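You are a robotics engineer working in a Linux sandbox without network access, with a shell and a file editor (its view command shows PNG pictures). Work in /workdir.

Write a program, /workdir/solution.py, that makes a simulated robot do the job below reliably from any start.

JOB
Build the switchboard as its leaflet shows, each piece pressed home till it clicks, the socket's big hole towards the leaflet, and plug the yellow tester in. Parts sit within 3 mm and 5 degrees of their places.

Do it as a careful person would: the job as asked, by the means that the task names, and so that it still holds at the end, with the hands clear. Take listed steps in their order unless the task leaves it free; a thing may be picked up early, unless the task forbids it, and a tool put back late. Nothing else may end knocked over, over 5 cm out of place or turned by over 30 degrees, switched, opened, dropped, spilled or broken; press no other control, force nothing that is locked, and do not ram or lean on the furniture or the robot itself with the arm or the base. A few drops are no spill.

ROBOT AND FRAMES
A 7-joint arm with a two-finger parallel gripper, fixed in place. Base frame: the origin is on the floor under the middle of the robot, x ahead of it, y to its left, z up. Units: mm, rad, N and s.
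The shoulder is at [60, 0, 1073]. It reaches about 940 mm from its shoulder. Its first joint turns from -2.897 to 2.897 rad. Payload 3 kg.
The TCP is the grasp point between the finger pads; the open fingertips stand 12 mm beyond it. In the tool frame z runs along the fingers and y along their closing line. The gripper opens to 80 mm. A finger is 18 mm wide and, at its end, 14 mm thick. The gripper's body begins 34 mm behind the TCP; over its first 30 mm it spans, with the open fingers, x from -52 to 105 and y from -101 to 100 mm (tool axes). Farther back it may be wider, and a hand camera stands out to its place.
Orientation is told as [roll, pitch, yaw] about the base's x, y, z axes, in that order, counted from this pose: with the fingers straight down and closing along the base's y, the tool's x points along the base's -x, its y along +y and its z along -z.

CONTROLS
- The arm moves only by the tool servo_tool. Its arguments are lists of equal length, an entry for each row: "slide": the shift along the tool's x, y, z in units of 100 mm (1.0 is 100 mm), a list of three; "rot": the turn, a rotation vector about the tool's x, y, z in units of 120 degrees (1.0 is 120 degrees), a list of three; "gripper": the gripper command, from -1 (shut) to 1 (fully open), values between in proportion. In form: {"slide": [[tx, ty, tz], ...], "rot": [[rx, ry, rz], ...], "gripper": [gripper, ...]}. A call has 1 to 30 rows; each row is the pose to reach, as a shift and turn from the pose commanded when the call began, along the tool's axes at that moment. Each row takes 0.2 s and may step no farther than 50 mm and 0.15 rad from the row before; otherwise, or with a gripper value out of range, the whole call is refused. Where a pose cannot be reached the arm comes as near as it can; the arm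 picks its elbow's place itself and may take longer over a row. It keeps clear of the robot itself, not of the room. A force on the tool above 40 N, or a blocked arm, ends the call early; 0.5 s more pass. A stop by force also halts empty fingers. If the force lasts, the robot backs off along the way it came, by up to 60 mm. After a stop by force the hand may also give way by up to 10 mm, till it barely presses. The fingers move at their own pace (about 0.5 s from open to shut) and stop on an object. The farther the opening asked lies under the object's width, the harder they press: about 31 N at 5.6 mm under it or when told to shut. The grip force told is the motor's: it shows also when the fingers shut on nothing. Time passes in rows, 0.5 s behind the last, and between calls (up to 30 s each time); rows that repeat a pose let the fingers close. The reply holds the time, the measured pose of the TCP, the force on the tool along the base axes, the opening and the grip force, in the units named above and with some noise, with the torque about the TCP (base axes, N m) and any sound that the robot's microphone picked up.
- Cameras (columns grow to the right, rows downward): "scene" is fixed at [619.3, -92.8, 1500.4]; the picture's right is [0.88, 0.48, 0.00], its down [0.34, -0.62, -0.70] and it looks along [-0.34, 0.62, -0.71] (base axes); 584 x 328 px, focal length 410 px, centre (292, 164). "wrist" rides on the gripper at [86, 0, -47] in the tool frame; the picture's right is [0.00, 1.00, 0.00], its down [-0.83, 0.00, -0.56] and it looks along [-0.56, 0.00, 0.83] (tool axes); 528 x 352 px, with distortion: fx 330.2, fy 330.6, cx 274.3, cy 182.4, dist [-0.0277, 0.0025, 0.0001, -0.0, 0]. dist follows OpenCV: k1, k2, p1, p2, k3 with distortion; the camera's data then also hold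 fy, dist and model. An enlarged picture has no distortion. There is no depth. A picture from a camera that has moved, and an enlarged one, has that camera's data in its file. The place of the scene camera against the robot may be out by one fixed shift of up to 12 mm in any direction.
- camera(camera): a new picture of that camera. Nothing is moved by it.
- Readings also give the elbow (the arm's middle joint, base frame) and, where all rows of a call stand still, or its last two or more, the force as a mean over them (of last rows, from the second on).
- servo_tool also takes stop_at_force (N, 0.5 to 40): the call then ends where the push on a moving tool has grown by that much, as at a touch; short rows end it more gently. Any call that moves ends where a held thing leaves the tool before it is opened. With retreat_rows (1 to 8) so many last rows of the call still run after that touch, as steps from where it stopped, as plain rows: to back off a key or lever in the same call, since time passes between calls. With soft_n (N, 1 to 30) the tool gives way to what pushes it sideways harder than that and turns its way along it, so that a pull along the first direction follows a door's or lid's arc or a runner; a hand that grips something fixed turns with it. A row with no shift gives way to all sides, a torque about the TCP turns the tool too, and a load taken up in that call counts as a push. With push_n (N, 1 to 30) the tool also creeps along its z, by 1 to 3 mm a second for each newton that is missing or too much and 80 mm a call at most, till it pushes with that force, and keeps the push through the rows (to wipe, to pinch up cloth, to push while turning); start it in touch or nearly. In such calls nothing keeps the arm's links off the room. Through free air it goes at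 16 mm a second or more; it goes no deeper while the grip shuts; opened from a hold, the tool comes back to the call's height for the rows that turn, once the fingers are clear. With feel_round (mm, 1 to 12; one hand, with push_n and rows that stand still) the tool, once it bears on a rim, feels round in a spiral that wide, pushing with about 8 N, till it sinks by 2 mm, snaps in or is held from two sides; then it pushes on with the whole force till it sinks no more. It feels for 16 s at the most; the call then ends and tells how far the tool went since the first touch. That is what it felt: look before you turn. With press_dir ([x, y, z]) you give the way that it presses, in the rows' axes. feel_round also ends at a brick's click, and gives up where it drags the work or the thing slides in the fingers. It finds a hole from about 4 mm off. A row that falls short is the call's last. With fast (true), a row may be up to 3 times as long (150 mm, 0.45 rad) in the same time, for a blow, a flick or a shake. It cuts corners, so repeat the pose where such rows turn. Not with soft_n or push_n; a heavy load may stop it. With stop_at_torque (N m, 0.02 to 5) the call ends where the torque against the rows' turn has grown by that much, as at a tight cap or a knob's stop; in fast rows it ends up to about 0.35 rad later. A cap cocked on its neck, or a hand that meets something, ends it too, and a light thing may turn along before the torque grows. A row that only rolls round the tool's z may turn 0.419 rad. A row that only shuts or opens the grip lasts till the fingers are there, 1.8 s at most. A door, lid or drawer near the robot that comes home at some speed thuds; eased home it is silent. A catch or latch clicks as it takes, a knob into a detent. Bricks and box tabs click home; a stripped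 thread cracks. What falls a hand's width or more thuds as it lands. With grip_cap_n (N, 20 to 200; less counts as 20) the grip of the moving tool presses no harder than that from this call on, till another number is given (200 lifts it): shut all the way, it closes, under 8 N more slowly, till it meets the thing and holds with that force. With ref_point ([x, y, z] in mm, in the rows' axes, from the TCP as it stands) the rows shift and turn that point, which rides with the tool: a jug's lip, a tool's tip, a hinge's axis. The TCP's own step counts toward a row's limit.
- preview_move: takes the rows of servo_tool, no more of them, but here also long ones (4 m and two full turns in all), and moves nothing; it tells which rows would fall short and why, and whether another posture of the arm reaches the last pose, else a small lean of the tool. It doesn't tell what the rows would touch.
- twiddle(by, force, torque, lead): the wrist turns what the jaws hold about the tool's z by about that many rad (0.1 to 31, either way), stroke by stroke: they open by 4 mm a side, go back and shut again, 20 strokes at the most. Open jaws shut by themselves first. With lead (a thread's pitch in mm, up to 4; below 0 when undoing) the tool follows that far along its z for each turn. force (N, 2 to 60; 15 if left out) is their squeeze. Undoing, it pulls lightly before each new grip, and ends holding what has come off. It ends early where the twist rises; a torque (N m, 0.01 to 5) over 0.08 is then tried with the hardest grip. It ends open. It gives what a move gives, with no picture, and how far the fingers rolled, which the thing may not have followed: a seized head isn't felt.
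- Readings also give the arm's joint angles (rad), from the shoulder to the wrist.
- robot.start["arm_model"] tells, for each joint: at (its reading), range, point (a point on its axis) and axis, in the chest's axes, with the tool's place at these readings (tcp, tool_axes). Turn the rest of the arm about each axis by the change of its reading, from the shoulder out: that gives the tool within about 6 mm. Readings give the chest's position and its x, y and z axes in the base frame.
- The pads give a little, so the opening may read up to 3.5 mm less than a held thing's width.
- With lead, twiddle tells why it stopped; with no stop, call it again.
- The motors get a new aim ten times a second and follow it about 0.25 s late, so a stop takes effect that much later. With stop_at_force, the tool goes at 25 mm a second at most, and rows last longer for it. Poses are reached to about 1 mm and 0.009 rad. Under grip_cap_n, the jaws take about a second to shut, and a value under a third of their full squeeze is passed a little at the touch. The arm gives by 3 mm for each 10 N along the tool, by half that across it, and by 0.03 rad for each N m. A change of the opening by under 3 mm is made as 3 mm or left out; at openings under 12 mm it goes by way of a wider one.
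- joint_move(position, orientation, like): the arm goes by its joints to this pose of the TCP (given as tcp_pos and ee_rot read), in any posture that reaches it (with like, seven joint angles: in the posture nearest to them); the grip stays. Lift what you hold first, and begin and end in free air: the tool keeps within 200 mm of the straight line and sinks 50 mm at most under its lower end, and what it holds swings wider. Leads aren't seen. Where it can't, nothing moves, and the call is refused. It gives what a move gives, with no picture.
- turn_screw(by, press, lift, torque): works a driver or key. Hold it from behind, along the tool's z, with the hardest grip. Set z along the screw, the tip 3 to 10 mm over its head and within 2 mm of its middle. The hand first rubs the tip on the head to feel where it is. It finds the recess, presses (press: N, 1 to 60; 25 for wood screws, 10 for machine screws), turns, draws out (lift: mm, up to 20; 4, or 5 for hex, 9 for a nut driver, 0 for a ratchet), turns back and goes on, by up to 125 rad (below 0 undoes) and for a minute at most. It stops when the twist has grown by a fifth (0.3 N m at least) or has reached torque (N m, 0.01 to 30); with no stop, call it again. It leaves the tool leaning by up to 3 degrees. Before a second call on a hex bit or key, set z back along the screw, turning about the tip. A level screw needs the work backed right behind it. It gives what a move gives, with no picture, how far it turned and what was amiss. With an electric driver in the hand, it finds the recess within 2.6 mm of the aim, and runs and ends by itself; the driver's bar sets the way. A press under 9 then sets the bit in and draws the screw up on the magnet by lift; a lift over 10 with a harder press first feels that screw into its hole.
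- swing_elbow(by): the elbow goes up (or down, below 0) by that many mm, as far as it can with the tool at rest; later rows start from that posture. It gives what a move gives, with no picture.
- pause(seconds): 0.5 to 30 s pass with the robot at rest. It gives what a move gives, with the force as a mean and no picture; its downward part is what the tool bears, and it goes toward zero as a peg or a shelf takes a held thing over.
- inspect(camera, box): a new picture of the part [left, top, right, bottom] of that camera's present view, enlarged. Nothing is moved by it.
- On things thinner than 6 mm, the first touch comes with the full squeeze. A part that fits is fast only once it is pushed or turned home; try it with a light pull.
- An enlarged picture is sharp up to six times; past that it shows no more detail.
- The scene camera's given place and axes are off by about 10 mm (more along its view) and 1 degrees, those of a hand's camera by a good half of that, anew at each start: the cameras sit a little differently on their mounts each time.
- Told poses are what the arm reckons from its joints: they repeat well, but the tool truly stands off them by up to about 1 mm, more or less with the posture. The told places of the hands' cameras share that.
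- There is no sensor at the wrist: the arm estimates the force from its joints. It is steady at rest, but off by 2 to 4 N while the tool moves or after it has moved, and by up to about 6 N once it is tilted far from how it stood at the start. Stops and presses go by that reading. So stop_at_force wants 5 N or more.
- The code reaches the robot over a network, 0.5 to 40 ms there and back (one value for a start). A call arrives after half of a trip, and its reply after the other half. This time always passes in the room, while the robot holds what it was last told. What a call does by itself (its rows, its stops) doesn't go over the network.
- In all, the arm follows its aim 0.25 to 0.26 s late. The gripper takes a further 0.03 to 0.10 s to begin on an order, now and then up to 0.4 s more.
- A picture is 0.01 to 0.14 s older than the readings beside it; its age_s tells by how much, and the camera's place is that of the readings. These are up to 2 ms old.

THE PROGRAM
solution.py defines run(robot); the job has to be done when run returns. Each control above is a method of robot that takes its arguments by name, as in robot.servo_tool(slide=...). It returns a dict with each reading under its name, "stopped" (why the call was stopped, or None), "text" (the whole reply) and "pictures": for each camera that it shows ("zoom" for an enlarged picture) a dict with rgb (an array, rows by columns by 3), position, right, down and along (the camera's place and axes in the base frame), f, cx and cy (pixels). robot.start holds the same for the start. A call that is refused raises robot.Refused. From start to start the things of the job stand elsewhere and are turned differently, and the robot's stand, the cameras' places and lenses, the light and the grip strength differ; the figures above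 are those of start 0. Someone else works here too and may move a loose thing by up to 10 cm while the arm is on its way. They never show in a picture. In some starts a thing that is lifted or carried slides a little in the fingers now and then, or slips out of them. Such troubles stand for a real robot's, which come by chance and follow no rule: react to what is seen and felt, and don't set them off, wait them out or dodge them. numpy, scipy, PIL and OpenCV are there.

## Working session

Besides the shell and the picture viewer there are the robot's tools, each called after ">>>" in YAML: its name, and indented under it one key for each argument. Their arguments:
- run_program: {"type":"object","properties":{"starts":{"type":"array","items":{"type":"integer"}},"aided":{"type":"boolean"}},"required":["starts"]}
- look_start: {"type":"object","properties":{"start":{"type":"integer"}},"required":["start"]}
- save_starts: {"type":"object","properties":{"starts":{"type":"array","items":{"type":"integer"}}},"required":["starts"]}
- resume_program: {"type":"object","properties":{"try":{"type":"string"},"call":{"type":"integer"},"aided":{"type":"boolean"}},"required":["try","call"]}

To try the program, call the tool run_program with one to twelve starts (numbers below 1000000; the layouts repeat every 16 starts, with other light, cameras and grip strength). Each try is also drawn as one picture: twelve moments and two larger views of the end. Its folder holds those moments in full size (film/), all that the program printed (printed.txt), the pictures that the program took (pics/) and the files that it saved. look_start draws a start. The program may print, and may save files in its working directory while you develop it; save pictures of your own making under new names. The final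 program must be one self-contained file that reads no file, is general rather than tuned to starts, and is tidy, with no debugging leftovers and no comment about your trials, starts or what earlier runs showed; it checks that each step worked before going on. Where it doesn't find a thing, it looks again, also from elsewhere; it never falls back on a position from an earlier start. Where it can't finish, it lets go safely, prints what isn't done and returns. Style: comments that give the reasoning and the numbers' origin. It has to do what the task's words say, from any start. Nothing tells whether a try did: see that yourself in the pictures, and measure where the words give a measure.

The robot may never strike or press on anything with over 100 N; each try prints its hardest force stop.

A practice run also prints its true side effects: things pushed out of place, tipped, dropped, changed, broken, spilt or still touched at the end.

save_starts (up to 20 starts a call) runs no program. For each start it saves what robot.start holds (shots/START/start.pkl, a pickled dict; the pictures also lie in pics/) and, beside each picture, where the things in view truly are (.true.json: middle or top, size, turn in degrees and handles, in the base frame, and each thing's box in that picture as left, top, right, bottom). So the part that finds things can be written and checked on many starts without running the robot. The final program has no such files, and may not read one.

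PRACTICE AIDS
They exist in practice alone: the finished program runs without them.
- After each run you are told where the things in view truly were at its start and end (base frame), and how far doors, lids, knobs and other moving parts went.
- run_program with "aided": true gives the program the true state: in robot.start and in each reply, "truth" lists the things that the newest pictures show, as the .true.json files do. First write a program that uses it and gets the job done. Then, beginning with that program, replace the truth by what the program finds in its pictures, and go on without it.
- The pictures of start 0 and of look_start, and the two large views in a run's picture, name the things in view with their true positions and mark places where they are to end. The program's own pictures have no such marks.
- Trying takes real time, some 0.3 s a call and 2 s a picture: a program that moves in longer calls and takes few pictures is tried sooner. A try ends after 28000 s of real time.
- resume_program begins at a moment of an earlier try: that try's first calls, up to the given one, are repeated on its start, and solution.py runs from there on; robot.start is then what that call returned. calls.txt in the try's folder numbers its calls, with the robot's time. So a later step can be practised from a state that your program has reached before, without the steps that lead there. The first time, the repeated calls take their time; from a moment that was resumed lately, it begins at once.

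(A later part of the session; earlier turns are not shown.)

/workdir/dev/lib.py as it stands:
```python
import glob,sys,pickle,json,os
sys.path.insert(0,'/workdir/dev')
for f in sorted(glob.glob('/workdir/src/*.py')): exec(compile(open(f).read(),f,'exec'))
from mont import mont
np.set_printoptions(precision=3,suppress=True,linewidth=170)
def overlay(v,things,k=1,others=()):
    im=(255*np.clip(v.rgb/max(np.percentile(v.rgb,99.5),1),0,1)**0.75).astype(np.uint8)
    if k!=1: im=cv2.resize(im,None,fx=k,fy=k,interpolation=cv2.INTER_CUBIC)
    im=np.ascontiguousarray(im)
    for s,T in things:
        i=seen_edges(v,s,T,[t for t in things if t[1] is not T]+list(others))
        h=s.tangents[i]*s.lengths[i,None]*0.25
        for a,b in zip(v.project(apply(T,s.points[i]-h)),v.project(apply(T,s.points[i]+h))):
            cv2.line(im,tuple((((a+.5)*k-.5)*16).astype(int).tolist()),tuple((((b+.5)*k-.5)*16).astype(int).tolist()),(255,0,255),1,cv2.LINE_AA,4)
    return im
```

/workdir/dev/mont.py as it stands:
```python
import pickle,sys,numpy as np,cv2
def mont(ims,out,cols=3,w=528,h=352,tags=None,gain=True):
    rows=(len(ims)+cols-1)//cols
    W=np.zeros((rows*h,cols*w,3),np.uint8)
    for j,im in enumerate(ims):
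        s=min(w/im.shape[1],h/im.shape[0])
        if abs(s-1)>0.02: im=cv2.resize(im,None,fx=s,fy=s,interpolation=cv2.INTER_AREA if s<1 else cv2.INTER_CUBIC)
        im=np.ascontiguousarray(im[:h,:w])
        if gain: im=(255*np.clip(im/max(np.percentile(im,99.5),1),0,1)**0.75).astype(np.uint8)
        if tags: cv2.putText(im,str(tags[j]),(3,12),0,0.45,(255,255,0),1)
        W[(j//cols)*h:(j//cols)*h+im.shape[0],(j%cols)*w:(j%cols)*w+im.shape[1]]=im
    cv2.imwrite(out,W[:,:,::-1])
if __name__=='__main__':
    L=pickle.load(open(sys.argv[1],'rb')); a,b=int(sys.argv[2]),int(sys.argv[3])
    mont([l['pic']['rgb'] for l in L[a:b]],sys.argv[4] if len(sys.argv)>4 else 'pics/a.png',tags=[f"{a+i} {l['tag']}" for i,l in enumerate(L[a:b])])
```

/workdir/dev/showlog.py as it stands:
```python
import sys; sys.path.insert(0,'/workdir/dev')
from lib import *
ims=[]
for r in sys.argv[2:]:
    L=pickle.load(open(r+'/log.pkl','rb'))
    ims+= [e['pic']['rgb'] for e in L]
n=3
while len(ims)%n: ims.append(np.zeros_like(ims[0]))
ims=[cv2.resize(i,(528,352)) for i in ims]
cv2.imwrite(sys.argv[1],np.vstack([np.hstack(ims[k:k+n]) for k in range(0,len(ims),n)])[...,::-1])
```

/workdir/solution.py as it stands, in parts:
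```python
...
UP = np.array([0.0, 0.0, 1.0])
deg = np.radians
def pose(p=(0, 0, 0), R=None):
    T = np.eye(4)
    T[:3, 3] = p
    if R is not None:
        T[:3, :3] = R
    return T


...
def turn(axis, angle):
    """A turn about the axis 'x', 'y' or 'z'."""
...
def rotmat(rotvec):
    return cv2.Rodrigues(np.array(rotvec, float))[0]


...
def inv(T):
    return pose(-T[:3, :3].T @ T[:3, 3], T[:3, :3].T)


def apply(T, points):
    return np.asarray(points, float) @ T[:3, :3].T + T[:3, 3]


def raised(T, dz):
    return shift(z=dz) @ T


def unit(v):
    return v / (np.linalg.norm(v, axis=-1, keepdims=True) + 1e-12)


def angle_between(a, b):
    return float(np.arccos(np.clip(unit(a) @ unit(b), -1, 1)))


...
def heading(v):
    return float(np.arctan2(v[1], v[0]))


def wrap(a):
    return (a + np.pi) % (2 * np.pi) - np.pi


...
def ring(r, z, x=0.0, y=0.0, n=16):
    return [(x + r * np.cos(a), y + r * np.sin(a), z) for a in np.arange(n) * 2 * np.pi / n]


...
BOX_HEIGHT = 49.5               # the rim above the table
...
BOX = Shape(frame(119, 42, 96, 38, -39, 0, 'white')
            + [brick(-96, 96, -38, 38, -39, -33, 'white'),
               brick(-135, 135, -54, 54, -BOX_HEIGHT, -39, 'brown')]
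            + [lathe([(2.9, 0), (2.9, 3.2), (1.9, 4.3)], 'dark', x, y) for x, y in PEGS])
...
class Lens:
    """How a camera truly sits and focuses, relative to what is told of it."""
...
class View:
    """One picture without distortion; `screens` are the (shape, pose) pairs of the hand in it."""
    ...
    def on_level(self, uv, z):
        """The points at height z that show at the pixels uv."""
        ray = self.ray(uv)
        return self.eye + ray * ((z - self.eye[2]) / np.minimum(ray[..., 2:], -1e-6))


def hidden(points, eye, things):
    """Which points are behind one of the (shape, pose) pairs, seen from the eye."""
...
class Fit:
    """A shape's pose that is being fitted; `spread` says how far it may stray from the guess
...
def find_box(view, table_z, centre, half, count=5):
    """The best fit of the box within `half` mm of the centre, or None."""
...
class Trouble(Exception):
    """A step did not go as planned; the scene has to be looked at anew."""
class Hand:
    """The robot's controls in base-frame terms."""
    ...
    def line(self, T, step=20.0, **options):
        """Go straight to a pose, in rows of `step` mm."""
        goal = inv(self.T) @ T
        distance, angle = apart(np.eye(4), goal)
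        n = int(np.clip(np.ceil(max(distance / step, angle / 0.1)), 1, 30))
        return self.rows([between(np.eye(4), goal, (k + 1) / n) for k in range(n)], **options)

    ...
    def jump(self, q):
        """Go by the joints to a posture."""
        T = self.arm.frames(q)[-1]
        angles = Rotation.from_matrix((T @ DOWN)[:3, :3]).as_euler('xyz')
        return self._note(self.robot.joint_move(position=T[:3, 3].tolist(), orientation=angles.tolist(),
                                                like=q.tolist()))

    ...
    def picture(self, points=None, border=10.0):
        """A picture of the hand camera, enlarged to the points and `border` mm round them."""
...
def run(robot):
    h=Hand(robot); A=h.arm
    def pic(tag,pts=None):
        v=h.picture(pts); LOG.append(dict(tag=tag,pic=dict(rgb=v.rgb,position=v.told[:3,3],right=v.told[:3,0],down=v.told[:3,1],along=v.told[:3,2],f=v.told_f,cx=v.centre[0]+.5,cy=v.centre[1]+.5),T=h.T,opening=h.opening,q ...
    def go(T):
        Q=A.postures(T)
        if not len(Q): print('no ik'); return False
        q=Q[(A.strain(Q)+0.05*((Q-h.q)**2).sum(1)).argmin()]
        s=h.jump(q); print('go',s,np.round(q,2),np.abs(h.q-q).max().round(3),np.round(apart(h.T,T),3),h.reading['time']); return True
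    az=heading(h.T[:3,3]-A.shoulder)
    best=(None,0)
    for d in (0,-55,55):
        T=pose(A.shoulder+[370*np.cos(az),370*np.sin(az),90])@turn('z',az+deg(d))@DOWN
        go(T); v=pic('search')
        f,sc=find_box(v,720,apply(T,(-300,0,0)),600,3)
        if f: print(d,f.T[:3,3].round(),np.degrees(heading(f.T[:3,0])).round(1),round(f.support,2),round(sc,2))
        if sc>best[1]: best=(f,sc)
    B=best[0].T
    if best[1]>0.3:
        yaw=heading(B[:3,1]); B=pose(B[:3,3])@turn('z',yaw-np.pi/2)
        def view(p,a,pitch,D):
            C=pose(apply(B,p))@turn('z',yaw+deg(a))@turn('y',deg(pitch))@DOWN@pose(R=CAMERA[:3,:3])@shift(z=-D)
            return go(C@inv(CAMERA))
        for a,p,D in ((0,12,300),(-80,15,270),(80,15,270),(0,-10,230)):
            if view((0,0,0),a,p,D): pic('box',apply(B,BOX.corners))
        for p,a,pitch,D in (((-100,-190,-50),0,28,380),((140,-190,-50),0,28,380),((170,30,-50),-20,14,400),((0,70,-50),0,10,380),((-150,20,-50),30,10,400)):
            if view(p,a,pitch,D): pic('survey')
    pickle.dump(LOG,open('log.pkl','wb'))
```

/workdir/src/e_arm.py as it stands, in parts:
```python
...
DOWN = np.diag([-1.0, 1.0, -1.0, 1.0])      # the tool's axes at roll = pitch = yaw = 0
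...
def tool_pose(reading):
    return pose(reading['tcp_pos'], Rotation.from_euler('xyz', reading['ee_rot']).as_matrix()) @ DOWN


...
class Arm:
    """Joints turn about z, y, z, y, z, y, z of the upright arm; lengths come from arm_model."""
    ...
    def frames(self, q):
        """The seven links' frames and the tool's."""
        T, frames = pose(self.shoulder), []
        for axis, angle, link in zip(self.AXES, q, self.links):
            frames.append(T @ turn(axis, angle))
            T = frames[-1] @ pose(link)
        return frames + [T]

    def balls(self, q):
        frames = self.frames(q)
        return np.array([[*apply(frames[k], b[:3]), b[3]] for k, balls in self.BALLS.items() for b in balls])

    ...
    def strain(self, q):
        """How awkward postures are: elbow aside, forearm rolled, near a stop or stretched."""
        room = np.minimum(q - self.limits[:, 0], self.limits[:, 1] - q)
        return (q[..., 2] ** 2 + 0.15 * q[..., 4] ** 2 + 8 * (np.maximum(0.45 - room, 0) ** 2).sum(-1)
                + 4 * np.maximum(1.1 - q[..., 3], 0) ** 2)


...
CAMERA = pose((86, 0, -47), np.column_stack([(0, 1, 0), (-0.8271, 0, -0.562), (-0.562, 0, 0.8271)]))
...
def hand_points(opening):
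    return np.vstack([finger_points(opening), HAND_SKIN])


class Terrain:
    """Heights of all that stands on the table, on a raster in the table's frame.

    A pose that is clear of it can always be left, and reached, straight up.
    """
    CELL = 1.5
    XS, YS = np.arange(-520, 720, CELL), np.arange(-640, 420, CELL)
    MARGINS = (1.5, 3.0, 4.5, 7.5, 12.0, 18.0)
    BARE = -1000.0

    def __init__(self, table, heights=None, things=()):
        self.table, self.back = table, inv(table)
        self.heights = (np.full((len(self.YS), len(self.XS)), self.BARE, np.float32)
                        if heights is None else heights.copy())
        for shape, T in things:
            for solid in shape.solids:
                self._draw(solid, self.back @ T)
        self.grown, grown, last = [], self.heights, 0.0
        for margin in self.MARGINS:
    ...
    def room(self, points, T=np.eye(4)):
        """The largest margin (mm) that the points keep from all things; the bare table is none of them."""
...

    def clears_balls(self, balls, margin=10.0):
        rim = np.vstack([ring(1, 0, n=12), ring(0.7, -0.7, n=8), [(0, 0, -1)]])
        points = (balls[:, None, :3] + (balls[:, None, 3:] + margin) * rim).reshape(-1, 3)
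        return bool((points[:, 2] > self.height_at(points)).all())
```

```bash
cd /workdir; cat > src/h_pilot.py <<'E'


# ======================================================================
# Moving through the room
# ======================================================================
class Pilot:
    """Plans and drives the ways between poses, clear of `terrain`."""

    def __init__(self, hand):
        self.hand, self.arm = hand, hand.arm
        self.terrain = None
        self.load = np.zeros((0, 3))    # points of what is held, in tool axes

    def posture(self, T, terrain=None):
        """The least awkward posture that reaches the pose with the arm in the clear, or None."""
        postures = self.arm.postures(T)
        order = np.argsort(self.arm.strain(postures) + 0.03 * ((postures - self.hand.q) ** 2).sum(1))
        for q in postures[order[:60:5]]:
            if (terrain or self.terrain).clears_balls(self.arm.balls(q)):
                return q
        return None

    def _leg(self, start, end):
        """Postures on the way between two: the wrist turns as its joints do, the TCP goes straight."""
        n = int(np.ceil(np.abs(end - start).max() / 0.7 + 1e-6))
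        first, last = (self.arm.frames(q)[-1][:3, 3] for q in (start, end))
        way = []
        for t in np.arange(1, n) / n:
            q = start + t * (end - start)
            others = self.arm.postures(pose(first + t * (last - first), self.arm.frames(q)[-1][:3, :3]))
            gaps = np.linalg.norm(others - q, axis=1)
            way.append(others[gaps.argmin()] if len(others) and gaps.min() < 0.7 else q)
        return way + [end]

    def _clear(self, way):
        points = np.vstack([hand_points(self.hand.opening), self.load])
        for start, end in zip(way, way[1:]):
            for t in np.linspace(0, 1, int(np.abs(end - start).max() / 0.03) + 2):
                q = start + t * (end - start)
                T = self.arm.frames(q)[-1]
                if (self.terrain.room(points, T) < 12 or self.terrain.lowest(points, T) < 15
                        or not self.terrain.clears_balls(self.arm.balls(q), 0)):
                    return False
        return True

    def travel(self, goal):
        """Go to a pose in free air, as low as is safe: straight, else over the top, else by way
        of the open space in front of the box."""
        here = self.hand.T
        hub = apply(self.terrain.table, (0, -170, 0))
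        for by_hub, lift in sorted(itertools.product((False, True), (0, 20, 40, 70, 110, 160, 220)),
                                   key=lambda option: option[1] + 100 * option[0]):
            level = min(here[2, 3], goal[2, 3]) + lift
            first, last = (raised(T, max(level - T[2, 3], 0)) for T in (here, goal))
            corners = [first, last]
            if by_hub:
                hub[2] = max(first[2, 3], last[2, 3])
                corners[1:1] = [pose(hub, first[:3, :3]), pose(hub, last[:3, :3])]
            stops = [self.posture(T) for T in corners]
            if first[2, 3] == here[2, 3]:
                stops[0] = self.hand.q
            if any(q is None for q in stops):
                continue
            way = stops[:1] + [q for a, b in zip(stops, stops[1:]) for q in self._leg(a, b)]
            if self._clear(way):
                break
        else:
            raise Trouble('no free way for the arm')
        if first[2, 3] > here[2, 3]:
            self.go(first)
        for q in self._leg(self.hand.q, way[1]) + way[2:]:
            if self.hand.jump(q):
                raise Trouble('a move was stopped: ' + str(self.hand.reading['stopped']))
        if last[2, 3] > goal[2, 3]:
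            self.go(goal)

    def go(self, T, **options):
        """A straight move that nothing should stop."""
        stopped = self.hand.line(T, **options)
        if stopped:
            raise Trouble('a move was stopped: ' + str(stopped))

    def aim(self, target, distance, direction=None, yaw=None, occluders=(), spots=()):
        """Bring the camera `distance` mm from the target, looking about along `direction` and with
        the hand about at `yaw`, if given, and with the spots not hidden by the occluders."""
        options = []
        slants = [(0, 0)] + list(itertools.product((12, 24, 36, 48), range(0, 360, 30)))
        for slant, side in deg(slants):
            along = np.array([np.sin(slant) * np.cos(side), np.sin(slant) * np.sin(side), -np.cos(slant)])
            eye = target - distance * along
            cost = 3 * angle_between(along, direction) if direction is not None else 3 * abs(slant - deg(24))
            if len(spots):
                cost += 6 * hidden(spots, eye, occluders).mean()
            for angle in deg(np.arange(0, 360, 20)):
                right = unit(np.cross((np.cos(angle), np.sin(angle), 0), along))
                T = pose(eye, np.column_stack([right, np.cross(along, right), along])) @ inv(CAMERA)
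                turned = abs(wrap(angle - (heading(-self.hand.T[:3, 0]) if yaw is None else yaw)))
                options.append((cost + (0.3 if yaw is None else 1) * turned + 0.8 * angle_between(T[:3, 2], -UP), T))
        points, best, best_cost = hand_points(self.hand.opening), None, np.inf
        for cost, T in sorted(options, key=lambda option: option[0]):
            if cost >= best_cost:
                break
            if self.terrain.room(points, T) >= 18 and self.terrain.lowest(points, T) > 25:
                q = self.posture(T)
                if q is not None and cost + 0.5 * self.arm.strain(q) < best_cost:
                    best, best_cost = T, cost + 0.5 * self.arm.strain(q)
        if best is None:
            raise Trouble('no place to look from')
        self.travel(best)
E
python - <<'E'
import re
p='/workdir/src/e_arm.py'
s=open(p).read()
s=s.replace('''    def clears_balls(self, balls, margin=10.0):
        rim = np.vstack([ring(1, 0, n=12), ring(0.7, -0.7, n=8), [(0, 0, -1)]])
        points = (balls[:, None, :3] + (balls[:, None, 3:] + margin) * rim).reshape(-1, 3)
''','''    def lowest(self, points, T=np.eye(4)):
        """The height of the lowest point over the table."""
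        return float((points @ T[2, :3]).min() + T[2, 3] - self.table[2, 3])

    def clears_balls(self, balls, margin=10.0):
        points = (balls[:, None, :3] + (balls[:, None, 3:] + margin) * self.BOWL).reshape(-1, 3)
''').replace('''    BARE = -1000.0
''','''    BARE = -1000.0
    BOWL = np.vstack([ring(1, 0, n=12), ring(0.7, -0.7, n=8), [(0, 0, -1)]])    # a ball's lower half
''')
open(p,'w').write(s)
E
cat > dev/survey2.py <<'E'

import pickle
LOG=[]
def fence(wall_x, leaflet_y, ground):
    X,Y=np.meshgrid(Terrain.XS,Terrain.YS)
    h=np.zeros_like(X)+ground
    h=np.maximum(h,np.where(Y>leaflet_y,np.minimum((Y-leaflet_y)*265/193,280),-1000))
    return np.where((X<wall_x)|(Y>leaflet_y+200),2000,h).astype(np.float32)
def run(robot):
    h=Hand(robot); A=h.arm; P=Pilot(h)
    def pic(tag,pts=None):
        v=h.picture(pts); LOG.append(dict(tag=tag,pic=dict(rgb=v.rgb,position=v.told[:3,3],right=v.told[:3,0],down=v.told[:3,1],along=v.told[:3,2],f=v.told_f,cx=v.centre[0]+.5,cy=v.centre[1]+.5),T=h.T,opening=h.opening,q=h.q)); print(tag,h.q.round(2),h.reading['time']); return v
    try:
        best=(None,0)
        for cam in ('scene','wrist'):
            v=View(robot.start['pictures'][cam],Lens())
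            f,sc=find_box(v,770,v.on_level(v.centre,770),450)
            if sc>best[1]: best=(f,sc)
        B=best[0].T; B=pose(B[:3,3])@turn('z',heading(B[:3,0]))
        P.terrain=Terrain(raised(B,-BOX_HEIGHT),fence(-260,140,75))
        hub=B[:3,3]-220*unit((B[:3,3]-A.shoulder)*[1,1,0])+[0,0,230]
        P.go(pose(hub,h.T[:3,:3]),step=40)
        yaw=heading(B[:3,1])
        views=[]; box=Fit(BOX,B,(30,30,30,0.003,0.003,0.1))
        def dirn(slant,side): return np.array([np.sin(deg(slant))*np.cos(yaw+deg(side)),np.sin(deg(slant))*np.sin(yaw+deg(side)),-np.cos(deg(slant))])
        P.aim(B[:3,3],300,dirn(24,0),yaw); v=pic('box')
        f,sc=find_box(v,770,B[:3,3],250); print('refound',sc,f.T[:3,3])
        box.T=f.T; views.append(v); B=f.T
        for a,sl,D in ((-80,36,240),(0,0,220),(80,36,240)):
            P.aim(B[:3,3],D,dirn(sl,a),yaw+deg(a)); views.append(pic('box',apply(B,BOX.corners)))
        for p,sl,side,a,D in (((-110,80),12,70,90,340),((-130,-190),12,20,0,380),((190,-190),12,-20,0,380),((200,50),12,-70,-90,340),((0,90),0,0,-130,320)):
            P.aim(apply(B,(*p,-BOX_HEIGHT)),D,dirn(sl,side),yaw+deg(a)); pic('survey')
    finally:
        pickle.dump(LOG,open('log.pkl','wb'))
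E
cat src/*.py dev/survey2.py > solution.py
cat > dev/fake.py <<'E'
# kinematic stand-in for the robot: no physics, blank pictures
from lib import *
class Fake:
    class Refused(Exception): pass
    def __init__(s,n):
        s.start=pickle.load(open(f'/workdir/shots/{n}/start.pkl','rb')); s.arm=Arm(s.start); s.q=np.array(s.start['joint angles']); s.T=tool_pose(s.start); s.w=80; s.calls=0
    def r(s):
        s.calls+=1
        return dict(time=0,tcp_pos=s.T[:3,3].copy(),ee_rot=Rotation.from_matrix((s.T@DOWN)[:3,:3]).as_euler('xyz'),contact_force=[0,0,0],grip_width=s.w,text='',stopped=None,**{'joint angles':s.q})
    def servo_tool(s,slide,rot,gripper,**k):
        s.T=s.T@pose(np.array(slide[-1])*100,rotmat(np.array(rot[-1])*deg(120))); Q=s.arm.postures(s.T); s.w=40*(gripper[-1]+1)
        if len(Q): s.q=Q[((Q-s.q)**2).sum(1).argmin()]
        else: print('NO IK in servo')
        return s.r()
    def joint_move(s,position,orientation,like):
        s.q=np.array(like); s.T=s.arm.frames(s.q)[-1]; return s.r()
    def inspect(s,camera,box):
        C=s.T@CAMERA
        return dict(pictures=dict(zoom=dict(rgb=np.zeros((352,528,3),np.uint8),position=C[:3,3],right=C[:3,0],down=C[:3,1],along=C[:3,2],f=330,cx=264,cy=176)))
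E
python - <<'E'
import sys,time; sys.path.insert(0,'/workdir/dev')
from fake import *
import lib
src=open('/workdir/dev/survey2.py').read().replace("f,sc=find_box(v,770,B[:3,3],250); print('refound',sc,f.T[:3,3])","f=box").replace("open('log.pkl','wb')","open('/tmp/log.pkl','wb')")
exec(src,lib.__dict__)
for n in (0,3,10,25):
    t=time.time(); r=Fake(n); lib.run(r); print(n,r.calls,time.time()-t)
E
```

```text
box [1.12 0.56 0.   1.45 0.   1.33 0.43] 0
box [ 1.52  0.58 -0.41  1.71  0.23  0.79  1.73] 0
box [0.97 1.01 0.05 0.87 0.14 1.63 0.28] 0
box [ 1.01  0.52 -0.01  1.72  0.05  0.89 -1.12] 0
survey [ 1.31  0.77 -0.06  1.2  -0.45  1.1  -1.3 ] 0
survey [ 1.35  0.24 -0.07  1.85  0.29  1.37  0.45] 0
survey [0.75 0.05 0.07 2.09 0.01 1.4  0.13] 0
survey [0.67 0.62 0.05 1.42 0.4  1.16 1.23] 0
survey [ 1.1   0.6  -0.17  1.63  0.89  0.66  1.73] 0
0 19 1.4124443531036377
box [-0.63  0.53  0.    1.48  0.09  1.31  0.03] 0
box [-0.5   0.63 -0.01  1.52 -0.03  1.    1.6 ] 0
box [-0.71  1.05  0.04  0.77  0.2   1.68  0.33] 0
box [-0.66  0.48  0.    1.8  -0.01  0.74 -1.35] 0
survey [-0.35  0.89 -0.06  0.97 -0.4   1.26 -1.3 ] 0
survey [-0.33  0.27 -0.04  1.77  0.17  1.46  0.28] 0
survey [-0.9   0.1   0.1   2.01 -0.12  1.43 -0.05] 0
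survey [-0.97  0.62  0.02  1.42  0.44  1.11  1.28] 0
survey [-0.44  0.61 -0.3   1.61  0.95  0.65  1.8 ] 0
3 20 1.3352227210998535
box [ 0.19  0.56 -0.05  1.5   0.05  1.25  0.13] 0
box [ 0.22  0.84  0.    1.21 -0.02  1.22  1.63] 0
box [ 0.11  0.76  0.05  1.37 -0.01  1.19  0.15] 0
box [ 0.04  0.76  0.03  1.34  0.03  1.16 -1.35] 0
survey [ 0.23  0.89  0.01  1.03 -0.21  1.17 -1.42] 0
survey [ 0.32  0.27 -0.01  1.86  0.22  1.39  0.2 ] 0
survey [-0.02  0.2  -0.04  1.95 -0.12  1.4   0.  ] 0
survey [-0.22  0.79  0.01  1.18  0.41  1.29  1.03] 0
survey [-0.01  0.72  0.03  1.45  0.72  0.78  1.63] 0
10 20 1.3534677028656006
box [0.11 0.4  0.02 1.69 0.02 1.23 0.13] 0
box [ 0.23  0.65 -0.03  1.47  0.    1.15  1.6 ] 0
box [ 0.12  0.87 -0.01  1.08  0.05  1.57  0.1 ] 0
box [ 0.01  0.6   0.03  1.56  0.03  1.11 -1.37] 0
survey [ 0.1   0.86  0.41  1.06 -0.71  1.39 -1.17] 0
survey [ 0.31  0.14 -0.01  1.98  0.22  1.4   0.2 ] 0
survey [-0.04  0.05 -0.06  2.09 -0.13  1.42 -0.02] 0
survey [-0.28  0.62  0.03  1.4   0.39  1.26  0.98] 0
survey [-0.06  0.57  0.06  1.64  0.73  0.77  1.58] 0
25 20 1.3642961978912354
```

>>> run_program:
  starts: [0,1,2,3,4,5,6,7]
  aided: true

```text
start 0: the program ran to its end; ended at 33 s after 27 calls; force stops 0; side effects: none; picture: runs/011_start0/film.png
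truly, at the start (base frame, mm): module grid middle [240.0, 776.0, 737.0], turned 44.0 degrees; light switch middle [609.0, 365.0, 731.0], turned 125.0 degrees; light switch middle [377.0, 769.0, 737.0], turned -32.0 degrees; bell button middle [432.0, 743.0, 737.0], turned -51.0 degrees; circuit breaker middle [169.0, 609.0, 731.0], turned -83.0 degrees; pilot lamp module middle [318.0, 596.0, 731.0], turned 54.0 degrees; power switch middle [282.0, 469.0, 731.0], turned -153.0 degrees; three-pin module middle [492.0, 678.0, 735.0], turned 142.0 degrees; cover plate middle [553.0, 458.0, 732.0], turned -140.0 degrees; socket tester middle [524.0, 590.0, 743.0], turned -130.0 degrees
truly, at the end (base frame, mm): module grid middle [240.0, 776.0, 737.0], turned 44.0 degrees; light switch middle [609.0, 365.0, 731.0], turned 125.0 degrees; light switch middle [377.0, 769.0, 737.0], turned -32.0 degrees; bell button middle [432.0, 743.0, 737.0], turned -51.0 degrees; circuit breaker middle [169.0, 609.0, 731.0], turned -83.0 degrees; pilot lamp module middle [318.0, 596.0, 731.0], turned 54.0 degrees; power switch middle [282.0, 469.0, 731.0], turned -153.0 degrees; three-pin module middle [492.0, 678.0, 735.0], turned 142.0 degrees; cover plate middle [553.0, 458.0, 732.0], turned -140.0 degrees; socket tester middle [524.0, 590.0, 743.0], turned -130.0 degrees; pin block middle [547.0, 627.0, 731.0], turned -43.0 degrees; switchboard leaflet middle [584.0, 806.0, 853.0], turned -45.0 degrees; plate rest middle [573.0, 481.0, 723.0], turned -49.0 degrees; plate rest middle [240.0, 776.0, 727.0], turned -46.0 degrees; plunger guide middle [757.0, 424.0, 746.0], turned -45.0 degrees; diaphragm middle [707.0, 375.0, 728.0], turned -45.0 degrees
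box [ 1.09  0.56  0.04  1.45 -0.01  1.33  0.44] 7.7
refound 0.4633753285833239 [419.20566925 615.37491959 771.11294525]
box [ 1.38  0.6  -0.29  1.66  0.15  0.79  1.74] 11.1
box [0.94 0.98 0.03 0.94 0.22 1.53 0.56] 14.2
box [ 0.96  0.57  0.02  1.65  0.02  0.9  -1.14] 18.7
survey [ 1.25  0.82 -0.03  1.15 -0.47  1.09 -1.33] 21.0
survey [ 1.27  0.28 -0.04  1.81  0.27  1.38  0.43] 26.4
survey [0.75 0.09 0.04 2.04 0.   1.4  0.1 ] 28.1
survey [0.63 0.69 0.07 1.32 0.37 1.21 1.23] 31.1
survey [ 1.01  0.65 -0.1   1.56  0.83  0.67  1.74] 32.8

start 1: the program ran to its end; ended at 30 s after 29 calls; force stops 0; side effects: none; picture: runs/011_start1/film.png
truly, at the start (base frame, mm): module grid middle [673.0, 321.0, 737.0], turned 4.0 degrees; light switch middle [468.0, 31.0, 731.0], turned 10.0 degrees; light switch middle [500.0, 274.0, 731.0], turned -126.0 degrees; bell button middle [589.0, 170.0, 731.0], turned 141.0 degrees; circuit breaker middle [422.0, 88.0, 731.0], turned -88.0 degrees; pilot lamp module middle [574.0, 63.0, 731.0], turned 83.0 degrees; power switch middle [497.0, 113.0, 731.0], turned 140.0 degrees; three-pin module middle [750.0, 106.0, 735.0], turned -168.0 degrees; cover plate middle [637.0, -170.0, 729.0], turned -178.0 degrees; socket tester middle [586.0, 17.0, 741.0], turned 155.0 degrees; plate rest middle [673.0, 321.0, 727.0], turned -86.0 degrees
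truly, at the end (base frame, mm): module grid middle [673.0, 321.0, 737.0], turned 4.0 degrees; light switch middle [468.0, 31.0, 731.0], turned 10.0 degrees; light switch middle [500.0, 274.0, 731.0], turned -126.0 degrees; bell button middle [589.0, 170.0, 731.0], turned 141.0 degrees; circuit breaker middle [422.0, 88.0, 731.0], turned -88.0 degrees; pilot lamp module middle [574.0, 63.0, 731.0], turned 83.0 degrees; power switch middle [497.0, 113.0, 731.0], turned 140.0 degrees; three-pin module middle [750.0, 106.0, 735.0], turned -168.0 degrees; cover plate middle [637.0, -170.0, 729.0], turned -178.0 degrees; socket tester middle [586.0, 17.0, 741.0], turned 155.0 degrees; pin block middle [785.0, 5.0, 731.0], turned -90.0 degrees; switchboard leaflet middle [935.0, 104.0, 853.0], turned -90.0 degrees; plate rest middle [670.0, -125.0, 723.0], turned -90.0 degrees; plate rest middle [673.0, 321.0, 727.0], turned -86.0 degrees; plunger guide middle [785.0, -285.0, 746.0], turned -90.0 degrees; diaphragm middle [715.0, -285.0, 728.0], turned -90.0 degrees
box [0.13 0.29 0.03 1.9  0.02 1.13 0.15] 4.4
refound 0.80276954 [675.94490606  97.08343743 762.208761  ]
box [ 0.29  0.53 -0.06  1.71  0.02  1.02  1.62] 8.9
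box [0.11 1.08 0.03 0.79 0.05 1.86 0.13] 13.2
box [ 0.04  0.48  0.02  1.81  0.04  0.97 -1.37] 17.7
survey [ 0.26  0.55 -0.02  1.59 -0.22  0.96 -1.37] 19.1
survey [-0.03  0.03  0.38  2.18  0.23  1.3   0.23] 23.5
survey [ 0.11 -0.05 -0.2   2.26 -0.14  1.34 -0.  ] 25.5
survey [-0.26  0.49  0.01  1.65  0.42  1.15  0.93] 28.3
survey [-0.01  0.46  0.02  1.85  0.85  0.69  1.48] 29.9

start 2: the program ran to its end; ended at 31 s after 29 calls; force stops 0; side effects: none; picture: runs/011_start2/film.png
truly, at the start (base frame, mm): module grid middle [725.0, 350.0, 737.0], turned -4.0 degrees; light switch middle [442.0, 181.0, 731.0], turned -85.0 degrees; light switch middle [614.0, 148.0, 731.0], turned -157.0 degrees; bell button middle [798.0, 214.0, 731.0], turned -25.0 degrees; circuit breaker middle [523.0, 265.0, 731.0], turned -85.0 degrees; pilot lamp module middle [540.0, 163.0, 731.0], turned 5.0 degrees; power switch middle [525.0, 42.0, 731.0], turned -39.0 degrees; three-pin module middle [837.0, 128.0, 735.0], turned -85.0 degrees; cover plate middle [573.0, -58.0, 730.0], turned -5.0 degrees; socket tester middle [799.0, 86.0, 741.0], turned -168.0 degrees; valve body middle [661.0, -270.0, 740.0], turned -90.0 degrees; plate rest middle [720.0, -75.0, 723.0], turned -90.0 degrees; plunger middle [605.0, -390.0, 739.0], turned -90.0 degrees; plunger middle [605.0, -430.0, 739.0], turned -90.0 degrees
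truly, at the end (base frame, mm): module grid middle [725.0, 350.0, 737.0], turned -4.0 degrees; light switch middle [442.0, 181.0, 731.0], turned -85.0 degrees; light switch middle [614.0, 148.0, 731.0], turned -157.0 degrees; bell button middle [798.0, 214.0, 731.0], turned -25.0 degrees; circuit breaker middle [523.0, 265.0, 731.0], turned -85.0 degrees; pilot lamp module middle [540.0, 163.0, 731.0], turned 5.0 degrees; power switch middle [525.0, 42.0, 731.0], turned -39.0 degrees; three-pin module middle [837.0, 128.0, 735.0], turned -85.0 degrees; cover plate middle [573.0, -58.0, 730.0], turned -5.0 degrees; socket tester middle [799.0, 86.0, 741.0], turned -168.0 degrees; pin block middle [837.0, 55.0, 731.0], turned -93.0 degrees; switchboard leaflet middle [985.0, 71.0, 853.0], turned -93.0 degrees; plate rest middle [720.0, -75.0, 723.0], turned -90.0 degrees; plate rest middle [725.0, 350.0, 727.0], turned -94.0 degrees; plunger guide middle [835.0, -235.0, 746.0], turned -90.0 degrees; diaphragm middle [765.0, -235.0, 728.0], turned -90.0 degrees
box [0.19 0.49 0.   1.55 0.04 1.27 0.18] 5.7
refound 0.89876974 [715.38149324 143.8607792  774.76566848]
box [ 0.37  0.68 -0.1   1.44  0.06  1.16  1.65] 10.1
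box [0.18 0.88 0.01 1.09 0.06 1.56 0.18] 14.4
box [ 0.08  0.59  0.04  1.59  0.04  1.08 -1.29] 18.6
survey [ 0.34  0.61  0.    1.45 -0.3   1.07 -0.89] 20.0
survey [0.4  0.16 0.   1.96 0.25 1.37 0.28] 23.2
survey [-0.14  0.03  0.15  2.13 -0.1   1.4   0.07] 26.3
survey [-0.2   0.56  0.03  1.52  0.41  1.18  1.03] 29.1
survey [0.   0.55 0.09 1.69 0.74 0.68 1.64] 30.8

start 3: the program ran to its end; ended at 35 s after 28 calls; force stops 0; side effects: none; picture: runs/011_start3/film.png
truly, at the start (base frame, mm): module grid middle [778.0, -203.0, 737.0], turned -46.0 degrees; light switch middle [423.0, -331.0, 731.0], turned 57.0 degrees; light switch middle [576.0, -276.0, 731.0], turned -146.0 degrees; bell button middle [736.0, -383.0, 731.0], turned 134.0 degrees; circuit breaker middle [793.0, -408.0, 731.0], turned -63.0 degrees; pilot lamp module middle [487.0, -385.0, 731.0], turned -38.0 degrees; power switch middle [508.0, -194.0, 731.0], turned 67.0 degrees; three-pin module middle [715.0, -458.0, 735.0], turned -155.0 degrees; cover plate middle [402.0, -490.0, 729.0], turned -48.0 degrees; socket tester middle [641.0, -559.0, 742.0], turned 143.0 degrees; plunger middle [187.0, -668.0, 739.0], turned -135.0 degrees; plunger middle [159.0, -697.0, 739.0], turned -135.0 degrees; valve body middle [312.0, -623.0, 740.0], turned -135.0 degrees; red terminal cap middle [127.0, -728.0, 738.0], turned -135.0 degrees; small parts board middle [127.0, -728.0, 727.0], turned -135.0 degrees
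truly, at the end (base frame, mm): module grid middle [778.0, -203.0, 737.0], turned -46.0 degrees; light switch middle [423.0, -331.0, 731.0], turned 57.0 degrees; light switch middle [576.0, -276.0, 731.0], turned -146.0 degrees; bell button middle [736.0, -383.0, 731.0], turned 134.0 degrees; circuit breaker middle [793.0, -408.0, 731.0], turned -63.0 degrees; pilot lamp module middle [487.0, -385.0, 731.0], turned -38.0 degrees; power switch middle [508.0, -194.0, 731.0], turned 67.0 degrees; three-pin module middle [715.0, -458.0, 735.0], turned -155.0 degrees; cover plate middle [402.0, -490.0, 729.0], turned -48.0 degrees; socket tester middle [641.0, -559.0, 742.0], turned 143.0 degrees; pin block middle [666.0, -515.0, 731.0], turned -133.0 degrees; switchboard leaflet middle [842.0, -571.0, 853.0], turned -136.0 degrees; plate rest middle [491.0, -527.0, 723.0], turned -135.0 degrees; plate rest middle [778.0, -203.0, 727.0], turned -136.0 degrees; plunger guide middle [460.0, -721.0, 746.0], turned -135.0 degrees; diaphragm middle [410.0, -672.0, 728.0], turned -135.0 degrees
box [-0.64  0.53  0.01  1.48  0.09  1.32  0.03] 7.7
refound 0.85749894 [ 649.53792504 -374.15951317  762.31427806]
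box [-0.44  0.63 -0.05  1.58 -0.    0.94  1.62] 12.3
box [-0.7   0.98  0.06  0.96  0.2   1.56  0.32] 15.6
box [-0.66  0.48  0.04  1.86 -0.05  0.67 -1.3 ] 20.1
survey [-0.46  0.83 -0.03  1.1  -0.19  1.22 -1.09] 22.9
survey [-0.3   0.27 -0.04  1.84  0.18  1.39  0.3 ] 26.4
survey [-0.8   0.1   0.02  2.08 -0.1   1.36 -0.03] 28.9
survey [-0.96  0.59  0.04  1.52  0.45  1.03  1.26] 32.9
survey [-0.44  0.61 -0.24  1.67  0.97  0.57  1.77] 35.4

start 4: the program ran to its end; ended at 30 s after 27 calls; force stops 0; side effects: none; picture: runs/011_start4/film.png
truly, at the start (base frame, mm): module grid middle [689.0, 400.0, 737.0], turned -1.0 degrees; light switch middle [573.0, 247.0, 731.0], turned -162.0 degrees; light switch middle [787.0, 285.0, 731.0], turned -137.0 degrees; bell button middle [590.0, 95.0, 731.0], turned 111.0 degrees; circuit breaker middle [489.0, 330.0, 731.0], turned 48.0 degrees; pilot lamp module middle [477.0, 192.0, 731.0], turned 57.0 degrees; power switch middle [458.0, 71.0, 731.0], turned -165.0 degrees; three-pin module middle [760.0, 193.0, 735.0], turned -127.0 degrees; cover plate middle [701.0, -55.0, 732.0], turned 18.0 degrees; socket tester middle [765.0, 112.0, 747.0], turned -117.0 degrees; valve body middle [611.0, -220.0, 740.0], turned -90.0 degrees; plunger middle [555.0, -340.0, 739.0], turned -90.0 degrees; plunger middle [555.0, -380.0, 739.0], turned -90.0 degrees; diaphragm middle [715.0, -185.0, 728.0], turned -90.0 degrees; plate rest middle [701.0, -55.0, 723.0], turned -72.0 degrees; diaphragm middle [715.0, -245.0, 728.0], turned -90.0 degrees
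truly, at the end (base frame, mm): module grid middle [689.0, 400.0, 737.0], turned -1.0 degrees; light switch middle [573.0, 247.0, 731.0], turned -162.0 degrees; light switch middle [787.0, 285.0, 731.0], turned -137.0 degrees; bell button middle [590.0, 95.0, 731.0], turned 111.0 degrees; circuit breaker middle [489.0, 330.0, 731.0], turned 48.0 degrees; pilot lamp module middle [477.0, 192.0, 731.0], turned 57.0 degrees; power switch middle [458.0, 71.0, 731.0], turned -165.0 degrees; three-pin module middle [760.0, 193.0, 735.0], turned -127.0 degrees; cover plate middle [701.0, -55.0, 732.0], turned 18.0 degrees; socket tester middle [765.0, 112.0, 747.0], turned -117.0 degrees; pin block middle [765.0, 112.0, 731.0], turned -117.0 degrees; switchboard leaflet middle [934.0, 257.0, 853.0], turned -91.0 degrees; plate rest middle [701.0, -55.0, 723.0], turned -72.0 degrees; plate rest middle [689.0, 400.0, 727.0], turned -91.0 degrees; plunger guide middle [785.0, -185.0, 746.0], turned -90.0 degrees; diaphragm middle [715.0, -185.0, 728.0], turned -90.0 degrees
box [0.26 0.34 0.04 1.79 0.04 1.18 0.27] 5.4
refound 0.6011384047027444 [669.80180023 199.41019911 771.02766064]
box [ 0.55  0.61 -0.19  1.58  0.13  1.1   1.71] 9.7
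box [0.14 1.   0.08 0.94 0.24 1.73 0.53] 12.8
box [ 0.18  0.49  0.04  1.77  0.06  1.   -1.22] 17.5
survey [ 0.47  0.55 -0.03  1.56 -0.27  1.04 -0.8 ] 19.6
survey [0.48 0.13 0.05 2.04 0.3  1.31 0.38] 23.5
survey [-0.05 -0.08  0.16  2.26 -0.04  1.38  0.15] 25.3
survey [-0.16  0.4   0.07  1.78  0.44  1.05  1.05] 28.0
survey [0.11 0.45 0.08 1.86 0.81 0.58 1.63] 29.6

start 5: the program ran to its end; ended at 30 s after 28 calls; force stops 0; side effects: none; picture: runs/011_start5/film.png
truly, at the start (base frame, mm): module grid middle [253.0, 676.0, 737.0], turned 54.0 degrees; light switch middle [341.0, 469.0, 731.0], turned -108.0 degrees; light switch middle [296.0, 541.0, 731.0], turned 42.0 degrees; bell button middle [492.0, 730.0, 731.0], turned 141.0 degrees; circuit breaker middle [462.0, 365.0, 731.0], turned -155.0 degrees; pilot lamp module middle [393.0, 540.0, 731.0], turned 56.0 degrees; power switch middle [417.0, 429.0, 731.0], turned 55.0 degrees; three-pin module middle [556.0, 667.0, 735.0], turned -127.0 degrees; cover plate middle [633.0, 456.0, 732.0], turned 45.0 degrees; socket tester middle [588.0, 607.0, 745.0], turned 136.0 degrees; plate rest middle [253.0, 676.0, 727.0], turned -36.0 degrees
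truly, at the end (base frame, mm): module grid middle [253.0, 676.0, 737.0], turned 54.0 degrees; light switch middle [341.0, 469.0, 731.0], turned -108.0 degrees; light switch middle [296.0, 541.0, 731.0], turned 42.0 degrees; bell button middle [492.0, 730.0, 731.0], turned 141.0 degrees; circuit breaker middle [462.0, 365.0, 731.0], turned -155.0 degrees; pilot lamp module middle [393.0, 540.0, 731.0], turned 56.0 degrees; power switch middle [417.0, 429.0, 731.0], turned 55.0 degrees; three-pin module middle [556.0, 667.0, 735.0], turned -127.0 degrees; cover plate middle [633.0, 456.0, 732.0], turned 45.0 degrees; socket tester middle [588.0, 607.0, 745.0], turned 136.0 degrees; pin block middle [626.0, 625.0, 731.0], turned -44.0 degrees; switchboard leaflet middle [649.0, 804.0, 853.0], turned -46.0 degrees; plate rest middle [633.0, 456.0, 723.0], turned -45.0 degrees; plate rest middle [253.0, 676.0, 727.0], turned -36.0 degrees; plunger guide middle [827.0, 424.0, 746.0], turned -45.0 degrees; diaphragm middle [778.0, 375.0, 728.0], turned -45.0 degrees
box [ 0.98  0.7   0.04  1.25 -0.04  1.39  0.34] 6.0
refound 0.70421743 [476.32183272 611.50803625 757.00641555]
box [ 1.24  0.68 -0.22  1.55  0.13  0.8   1.68] 9.5
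box [ 0.99  0.92  0.01  1.07 -0.02  1.35  0.31] 13.6
box [ 0.83  0.7   0.08  1.48 -0.02  0.96 -1.19] 17.8
survey [ 1.18  0.92 -0.04  1.   -0.45  1.1  -1.41] 19.4
survey [ 1.2   0.35 -0.05  1.74  0.25  1.39  0.35] 24.0
survey [ 0.78  0.22 -0.07  1.92 -0.01  1.4   0.03] 25.6
survey [0.58 0.9  0.08 0.99 0.33 1.32 1.23] 28.8
survey [ 0.92  0.78 -0.09  1.36  0.8   0.76  1.73] 30.3

start 6: the program ran to its end; ended at 31 s after 29 calls; force stops 0; side effects: none; picture: runs/011_start6/film.png
truly, at the start (base frame, mm): module grid middle [737.0, 363.0, 737.0], turned 9.0 degrees; light switch middle [612.0, 42.0, 731.0], turned -43.0 degrees; light switch middle [840.0, 251.0, 737.0], turned -75.0 degrees; bell button middle [843.0, 207.0, 737.0], turned -87.0 degrees; circuit breaker middle [485.0, 227.0, 731.0], turned -97.0 degrees; pilot lamp module middle [606.0, 153.0, 731.0], turned -24.0 degrees; power switch middle [490.0, 120.0, 731.0], turned 135.0 degrees; three-pin module middle [555.0, 245.0, 735.0], turned 0.0 degrees; cover plate middle [659.0, -91.0, 731.0], turned -18.0 degrees; socket tester middle [801.0, 137.0, 747.0], turned -82.0 degrees
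truly, at the end (base frame, mm): module grid middle [737.0, 363.0, 737.0], turned 9.0 degrees; light switch middle [612.0, 42.0, 731.0], turned -43.0 degrees; light switch middle [840.0, 251.0, 737.0], turned -75.0 degrees; bell button middle [843.0, 207.0, 737.0], turned -87.0 degrees; circuit breaker middle [485.0, 227.0, 731.0], turned -97.0 degrees; pilot lamp module middle [606.0, 153.0, 731.0], turned -24.0 degrees; power switch middle [490.0, 120.0, 731.0], turned 135.0 degrees; three-pin module middle [555.0, 245.0, 735.0], turned 0.0 degrees; cover plate middle [659.0, -91.0, 731.0], turned -18.0 degrees; socket tester middle [801.0, 137.0, 747.0], turned -82.0 degrees; pin block middle [801.0, 137.0, 731.0], turned -82.0 degrees; switchboard leaflet middle [984.0, 84.0, 853.0], turned -91.0 degrees; plate rest middle [709.0, -109.0, 723.0], turned -102.0 degrees; plate rest middle [737.0, 363.0, 727.0], turned -81.0 degrees; plunger guide middle [835.0, -235.0, 746.0], turned -90.0 degrees; diaphragm middle [765.0, -235.0, 728.0], turned -90.0 degrees
box [ 0.23  0.49 -0.01  1.55  0.04  1.28  0.2 ] 5.4
refound 0.85389847 [715.97114224 146.93239628 774.67920251]
box [ 0.4   0.68 -0.14  1.43  0.09  1.16  1.64] 9.8
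box [0.19 0.88 0.01 1.08 0.06 1.56 0.18] 14.2
box [ 0.1   0.59  0.03  1.58  0.04  1.08 -1.29] 18.5
survey [ 0.32  0.91  0.19  0.93 -0.55  1.42 -1.18] 20.4
survey [0.4  0.16 0.   1.96 0.26 1.38 0.29] 24.7
survey [-0.13  0.04  0.14  2.12 -0.09  1.4   0.07] 26.8
survey [-0.19  0.56  0.02  1.52  0.42  1.17  1.03] 29.7
survey [0.02 0.55 0.08 1.69 0.74 0.68 1.64] 31.4

start 7: the program ran to its end; ended at 29 s after 27 calls; force stops 0; side effects: none; picture: runs/011_start7/film.png
truly, at the start (base frame, mm): module grid middle [694.0, 500.0, 737.0], turned 1.0 degrees; light switch middle [746.0, 365.0, 731.0], turned 0.0 degrees; light switch middle [801.0, 347.0, 731.0], turned 116.0 degrees; bell button middle [524.0, 319.0, 731.0], turned -126.0 degrees; circuit breaker middle [563.0, 385.0, 731.0], turned -99.0 degrees; pilot lamp module middle [582.0, 247.0, 731.0], turned 10.0 degrees; power switch middle [468.0, 249.0, 731.0], turned 81.0 degrees; three-pin module middle [798.0, 270.0, 735.0], turned -91.0 degrees; cover plate middle [629.0, 38.0, 732.0], turned 175.0 degrees; socket tester middle [565.0, 141.0, 741.0], turned 49.0 degrees; valve body middle [611.0, -120.0, 740.0], turned -90.0 degrees; plunger middle [555.0, -240.0, 739.0], turned -90.0 degrees; plunger middle [555.0, -280.0, 739.0], turned -90.0 degrees; plate rest middle [681.0, 37.0, 723.0], turned -93.0 degrees; diaphragm middle [715.0, -85.0, 728.0], turned -90.0 degrees; diaphragm middle [715.0, -145.0, 728.0], turned -90.0 degrees
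truly, at the end (base frame, mm): module grid middle [694.0, 500.0, 737.0], turned 1.0 degrees; light switch middle [746.0, 365.0, 731.0], turned 0.0 degrees; light switch middle [801.0, 347.0, 731.0], turned 116.0 degrees; bell button middle [524.0, 319.0, 731.0], turned -126.0 degrees; circuit breaker middle [563.0, 385.0, 731.0], turned -99.0 degrees; pilot lamp module middle [582.0, 247.0, 731.0], turned 10.0 degrees; power switch middle [468.0, 249.0, 731.0], turned 81.0 degrees; three-pin module middle [798.0, 270.0, 735.0], turned -91.0 degrees; cover plate middle [629.0, 38.0, 732.0], turned 175.0 degrees; socket tester middle [565.0, 141.0, 741.0], turned 49.0 degrees; pin block middle [785.0, 205.0, 731.0], turned -90.0 degrees; switchboard leaflet middle [941.0, 290.0, 853.0], turned -90.0 degrees; plate rest middle [681.0, 37.0, 723.0], turned -93.0 degrees; plate rest middle [694.0, 500.0, 727.0], turned -89.0 degrees; valve body middle [611.0, -120.0, 740.0], turned -90.0 degrees
box [ 0.49  0.44 -0.02  1.64  0.1   1.22  0.43] 6.9
refound 0.8980627 [670.79284727 291.18869867 768.47435577]
box [ 0.77  0.77 -0.37  1.34  0.29  1.2   1.76] 10.3
box [0.39 0.88 0.   1.11 0.14 1.52 0.35] 14.6
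box [ 0.32  0.57  0.03  1.64  0.08  1.03 -1.09] 18.7
survey [ 0.6   0.71 -0.06  1.3  -0.23  1.17 -0.73] 20.2
survey [ 0.68  0.27 -0.03  1.85  0.35  1.32  0.49] 23.4
survey [ 0.35 -0.1  -0.14  2.3   0.07  1.32  0.18] 25.0
survey [0.05 0.4  0.   1.8  0.49 0.99 1.16] 27.8
survey [ 0.4   0.52 -0.09  1.78  0.88  0.55  1.74] 29.4
```

```bash
cd /workdir; sed -i "s/; print(tag,h.q.round(2),h.reading\['time'\])//; s/; print('refound',sc,f.T\[:3,3\])//" dev/survey2.py; cat src/*.py dev/survey2.py > solution.py; python dev/showlog.py /tmp/a.png runs/011_start0
```

```text
(no output)
```

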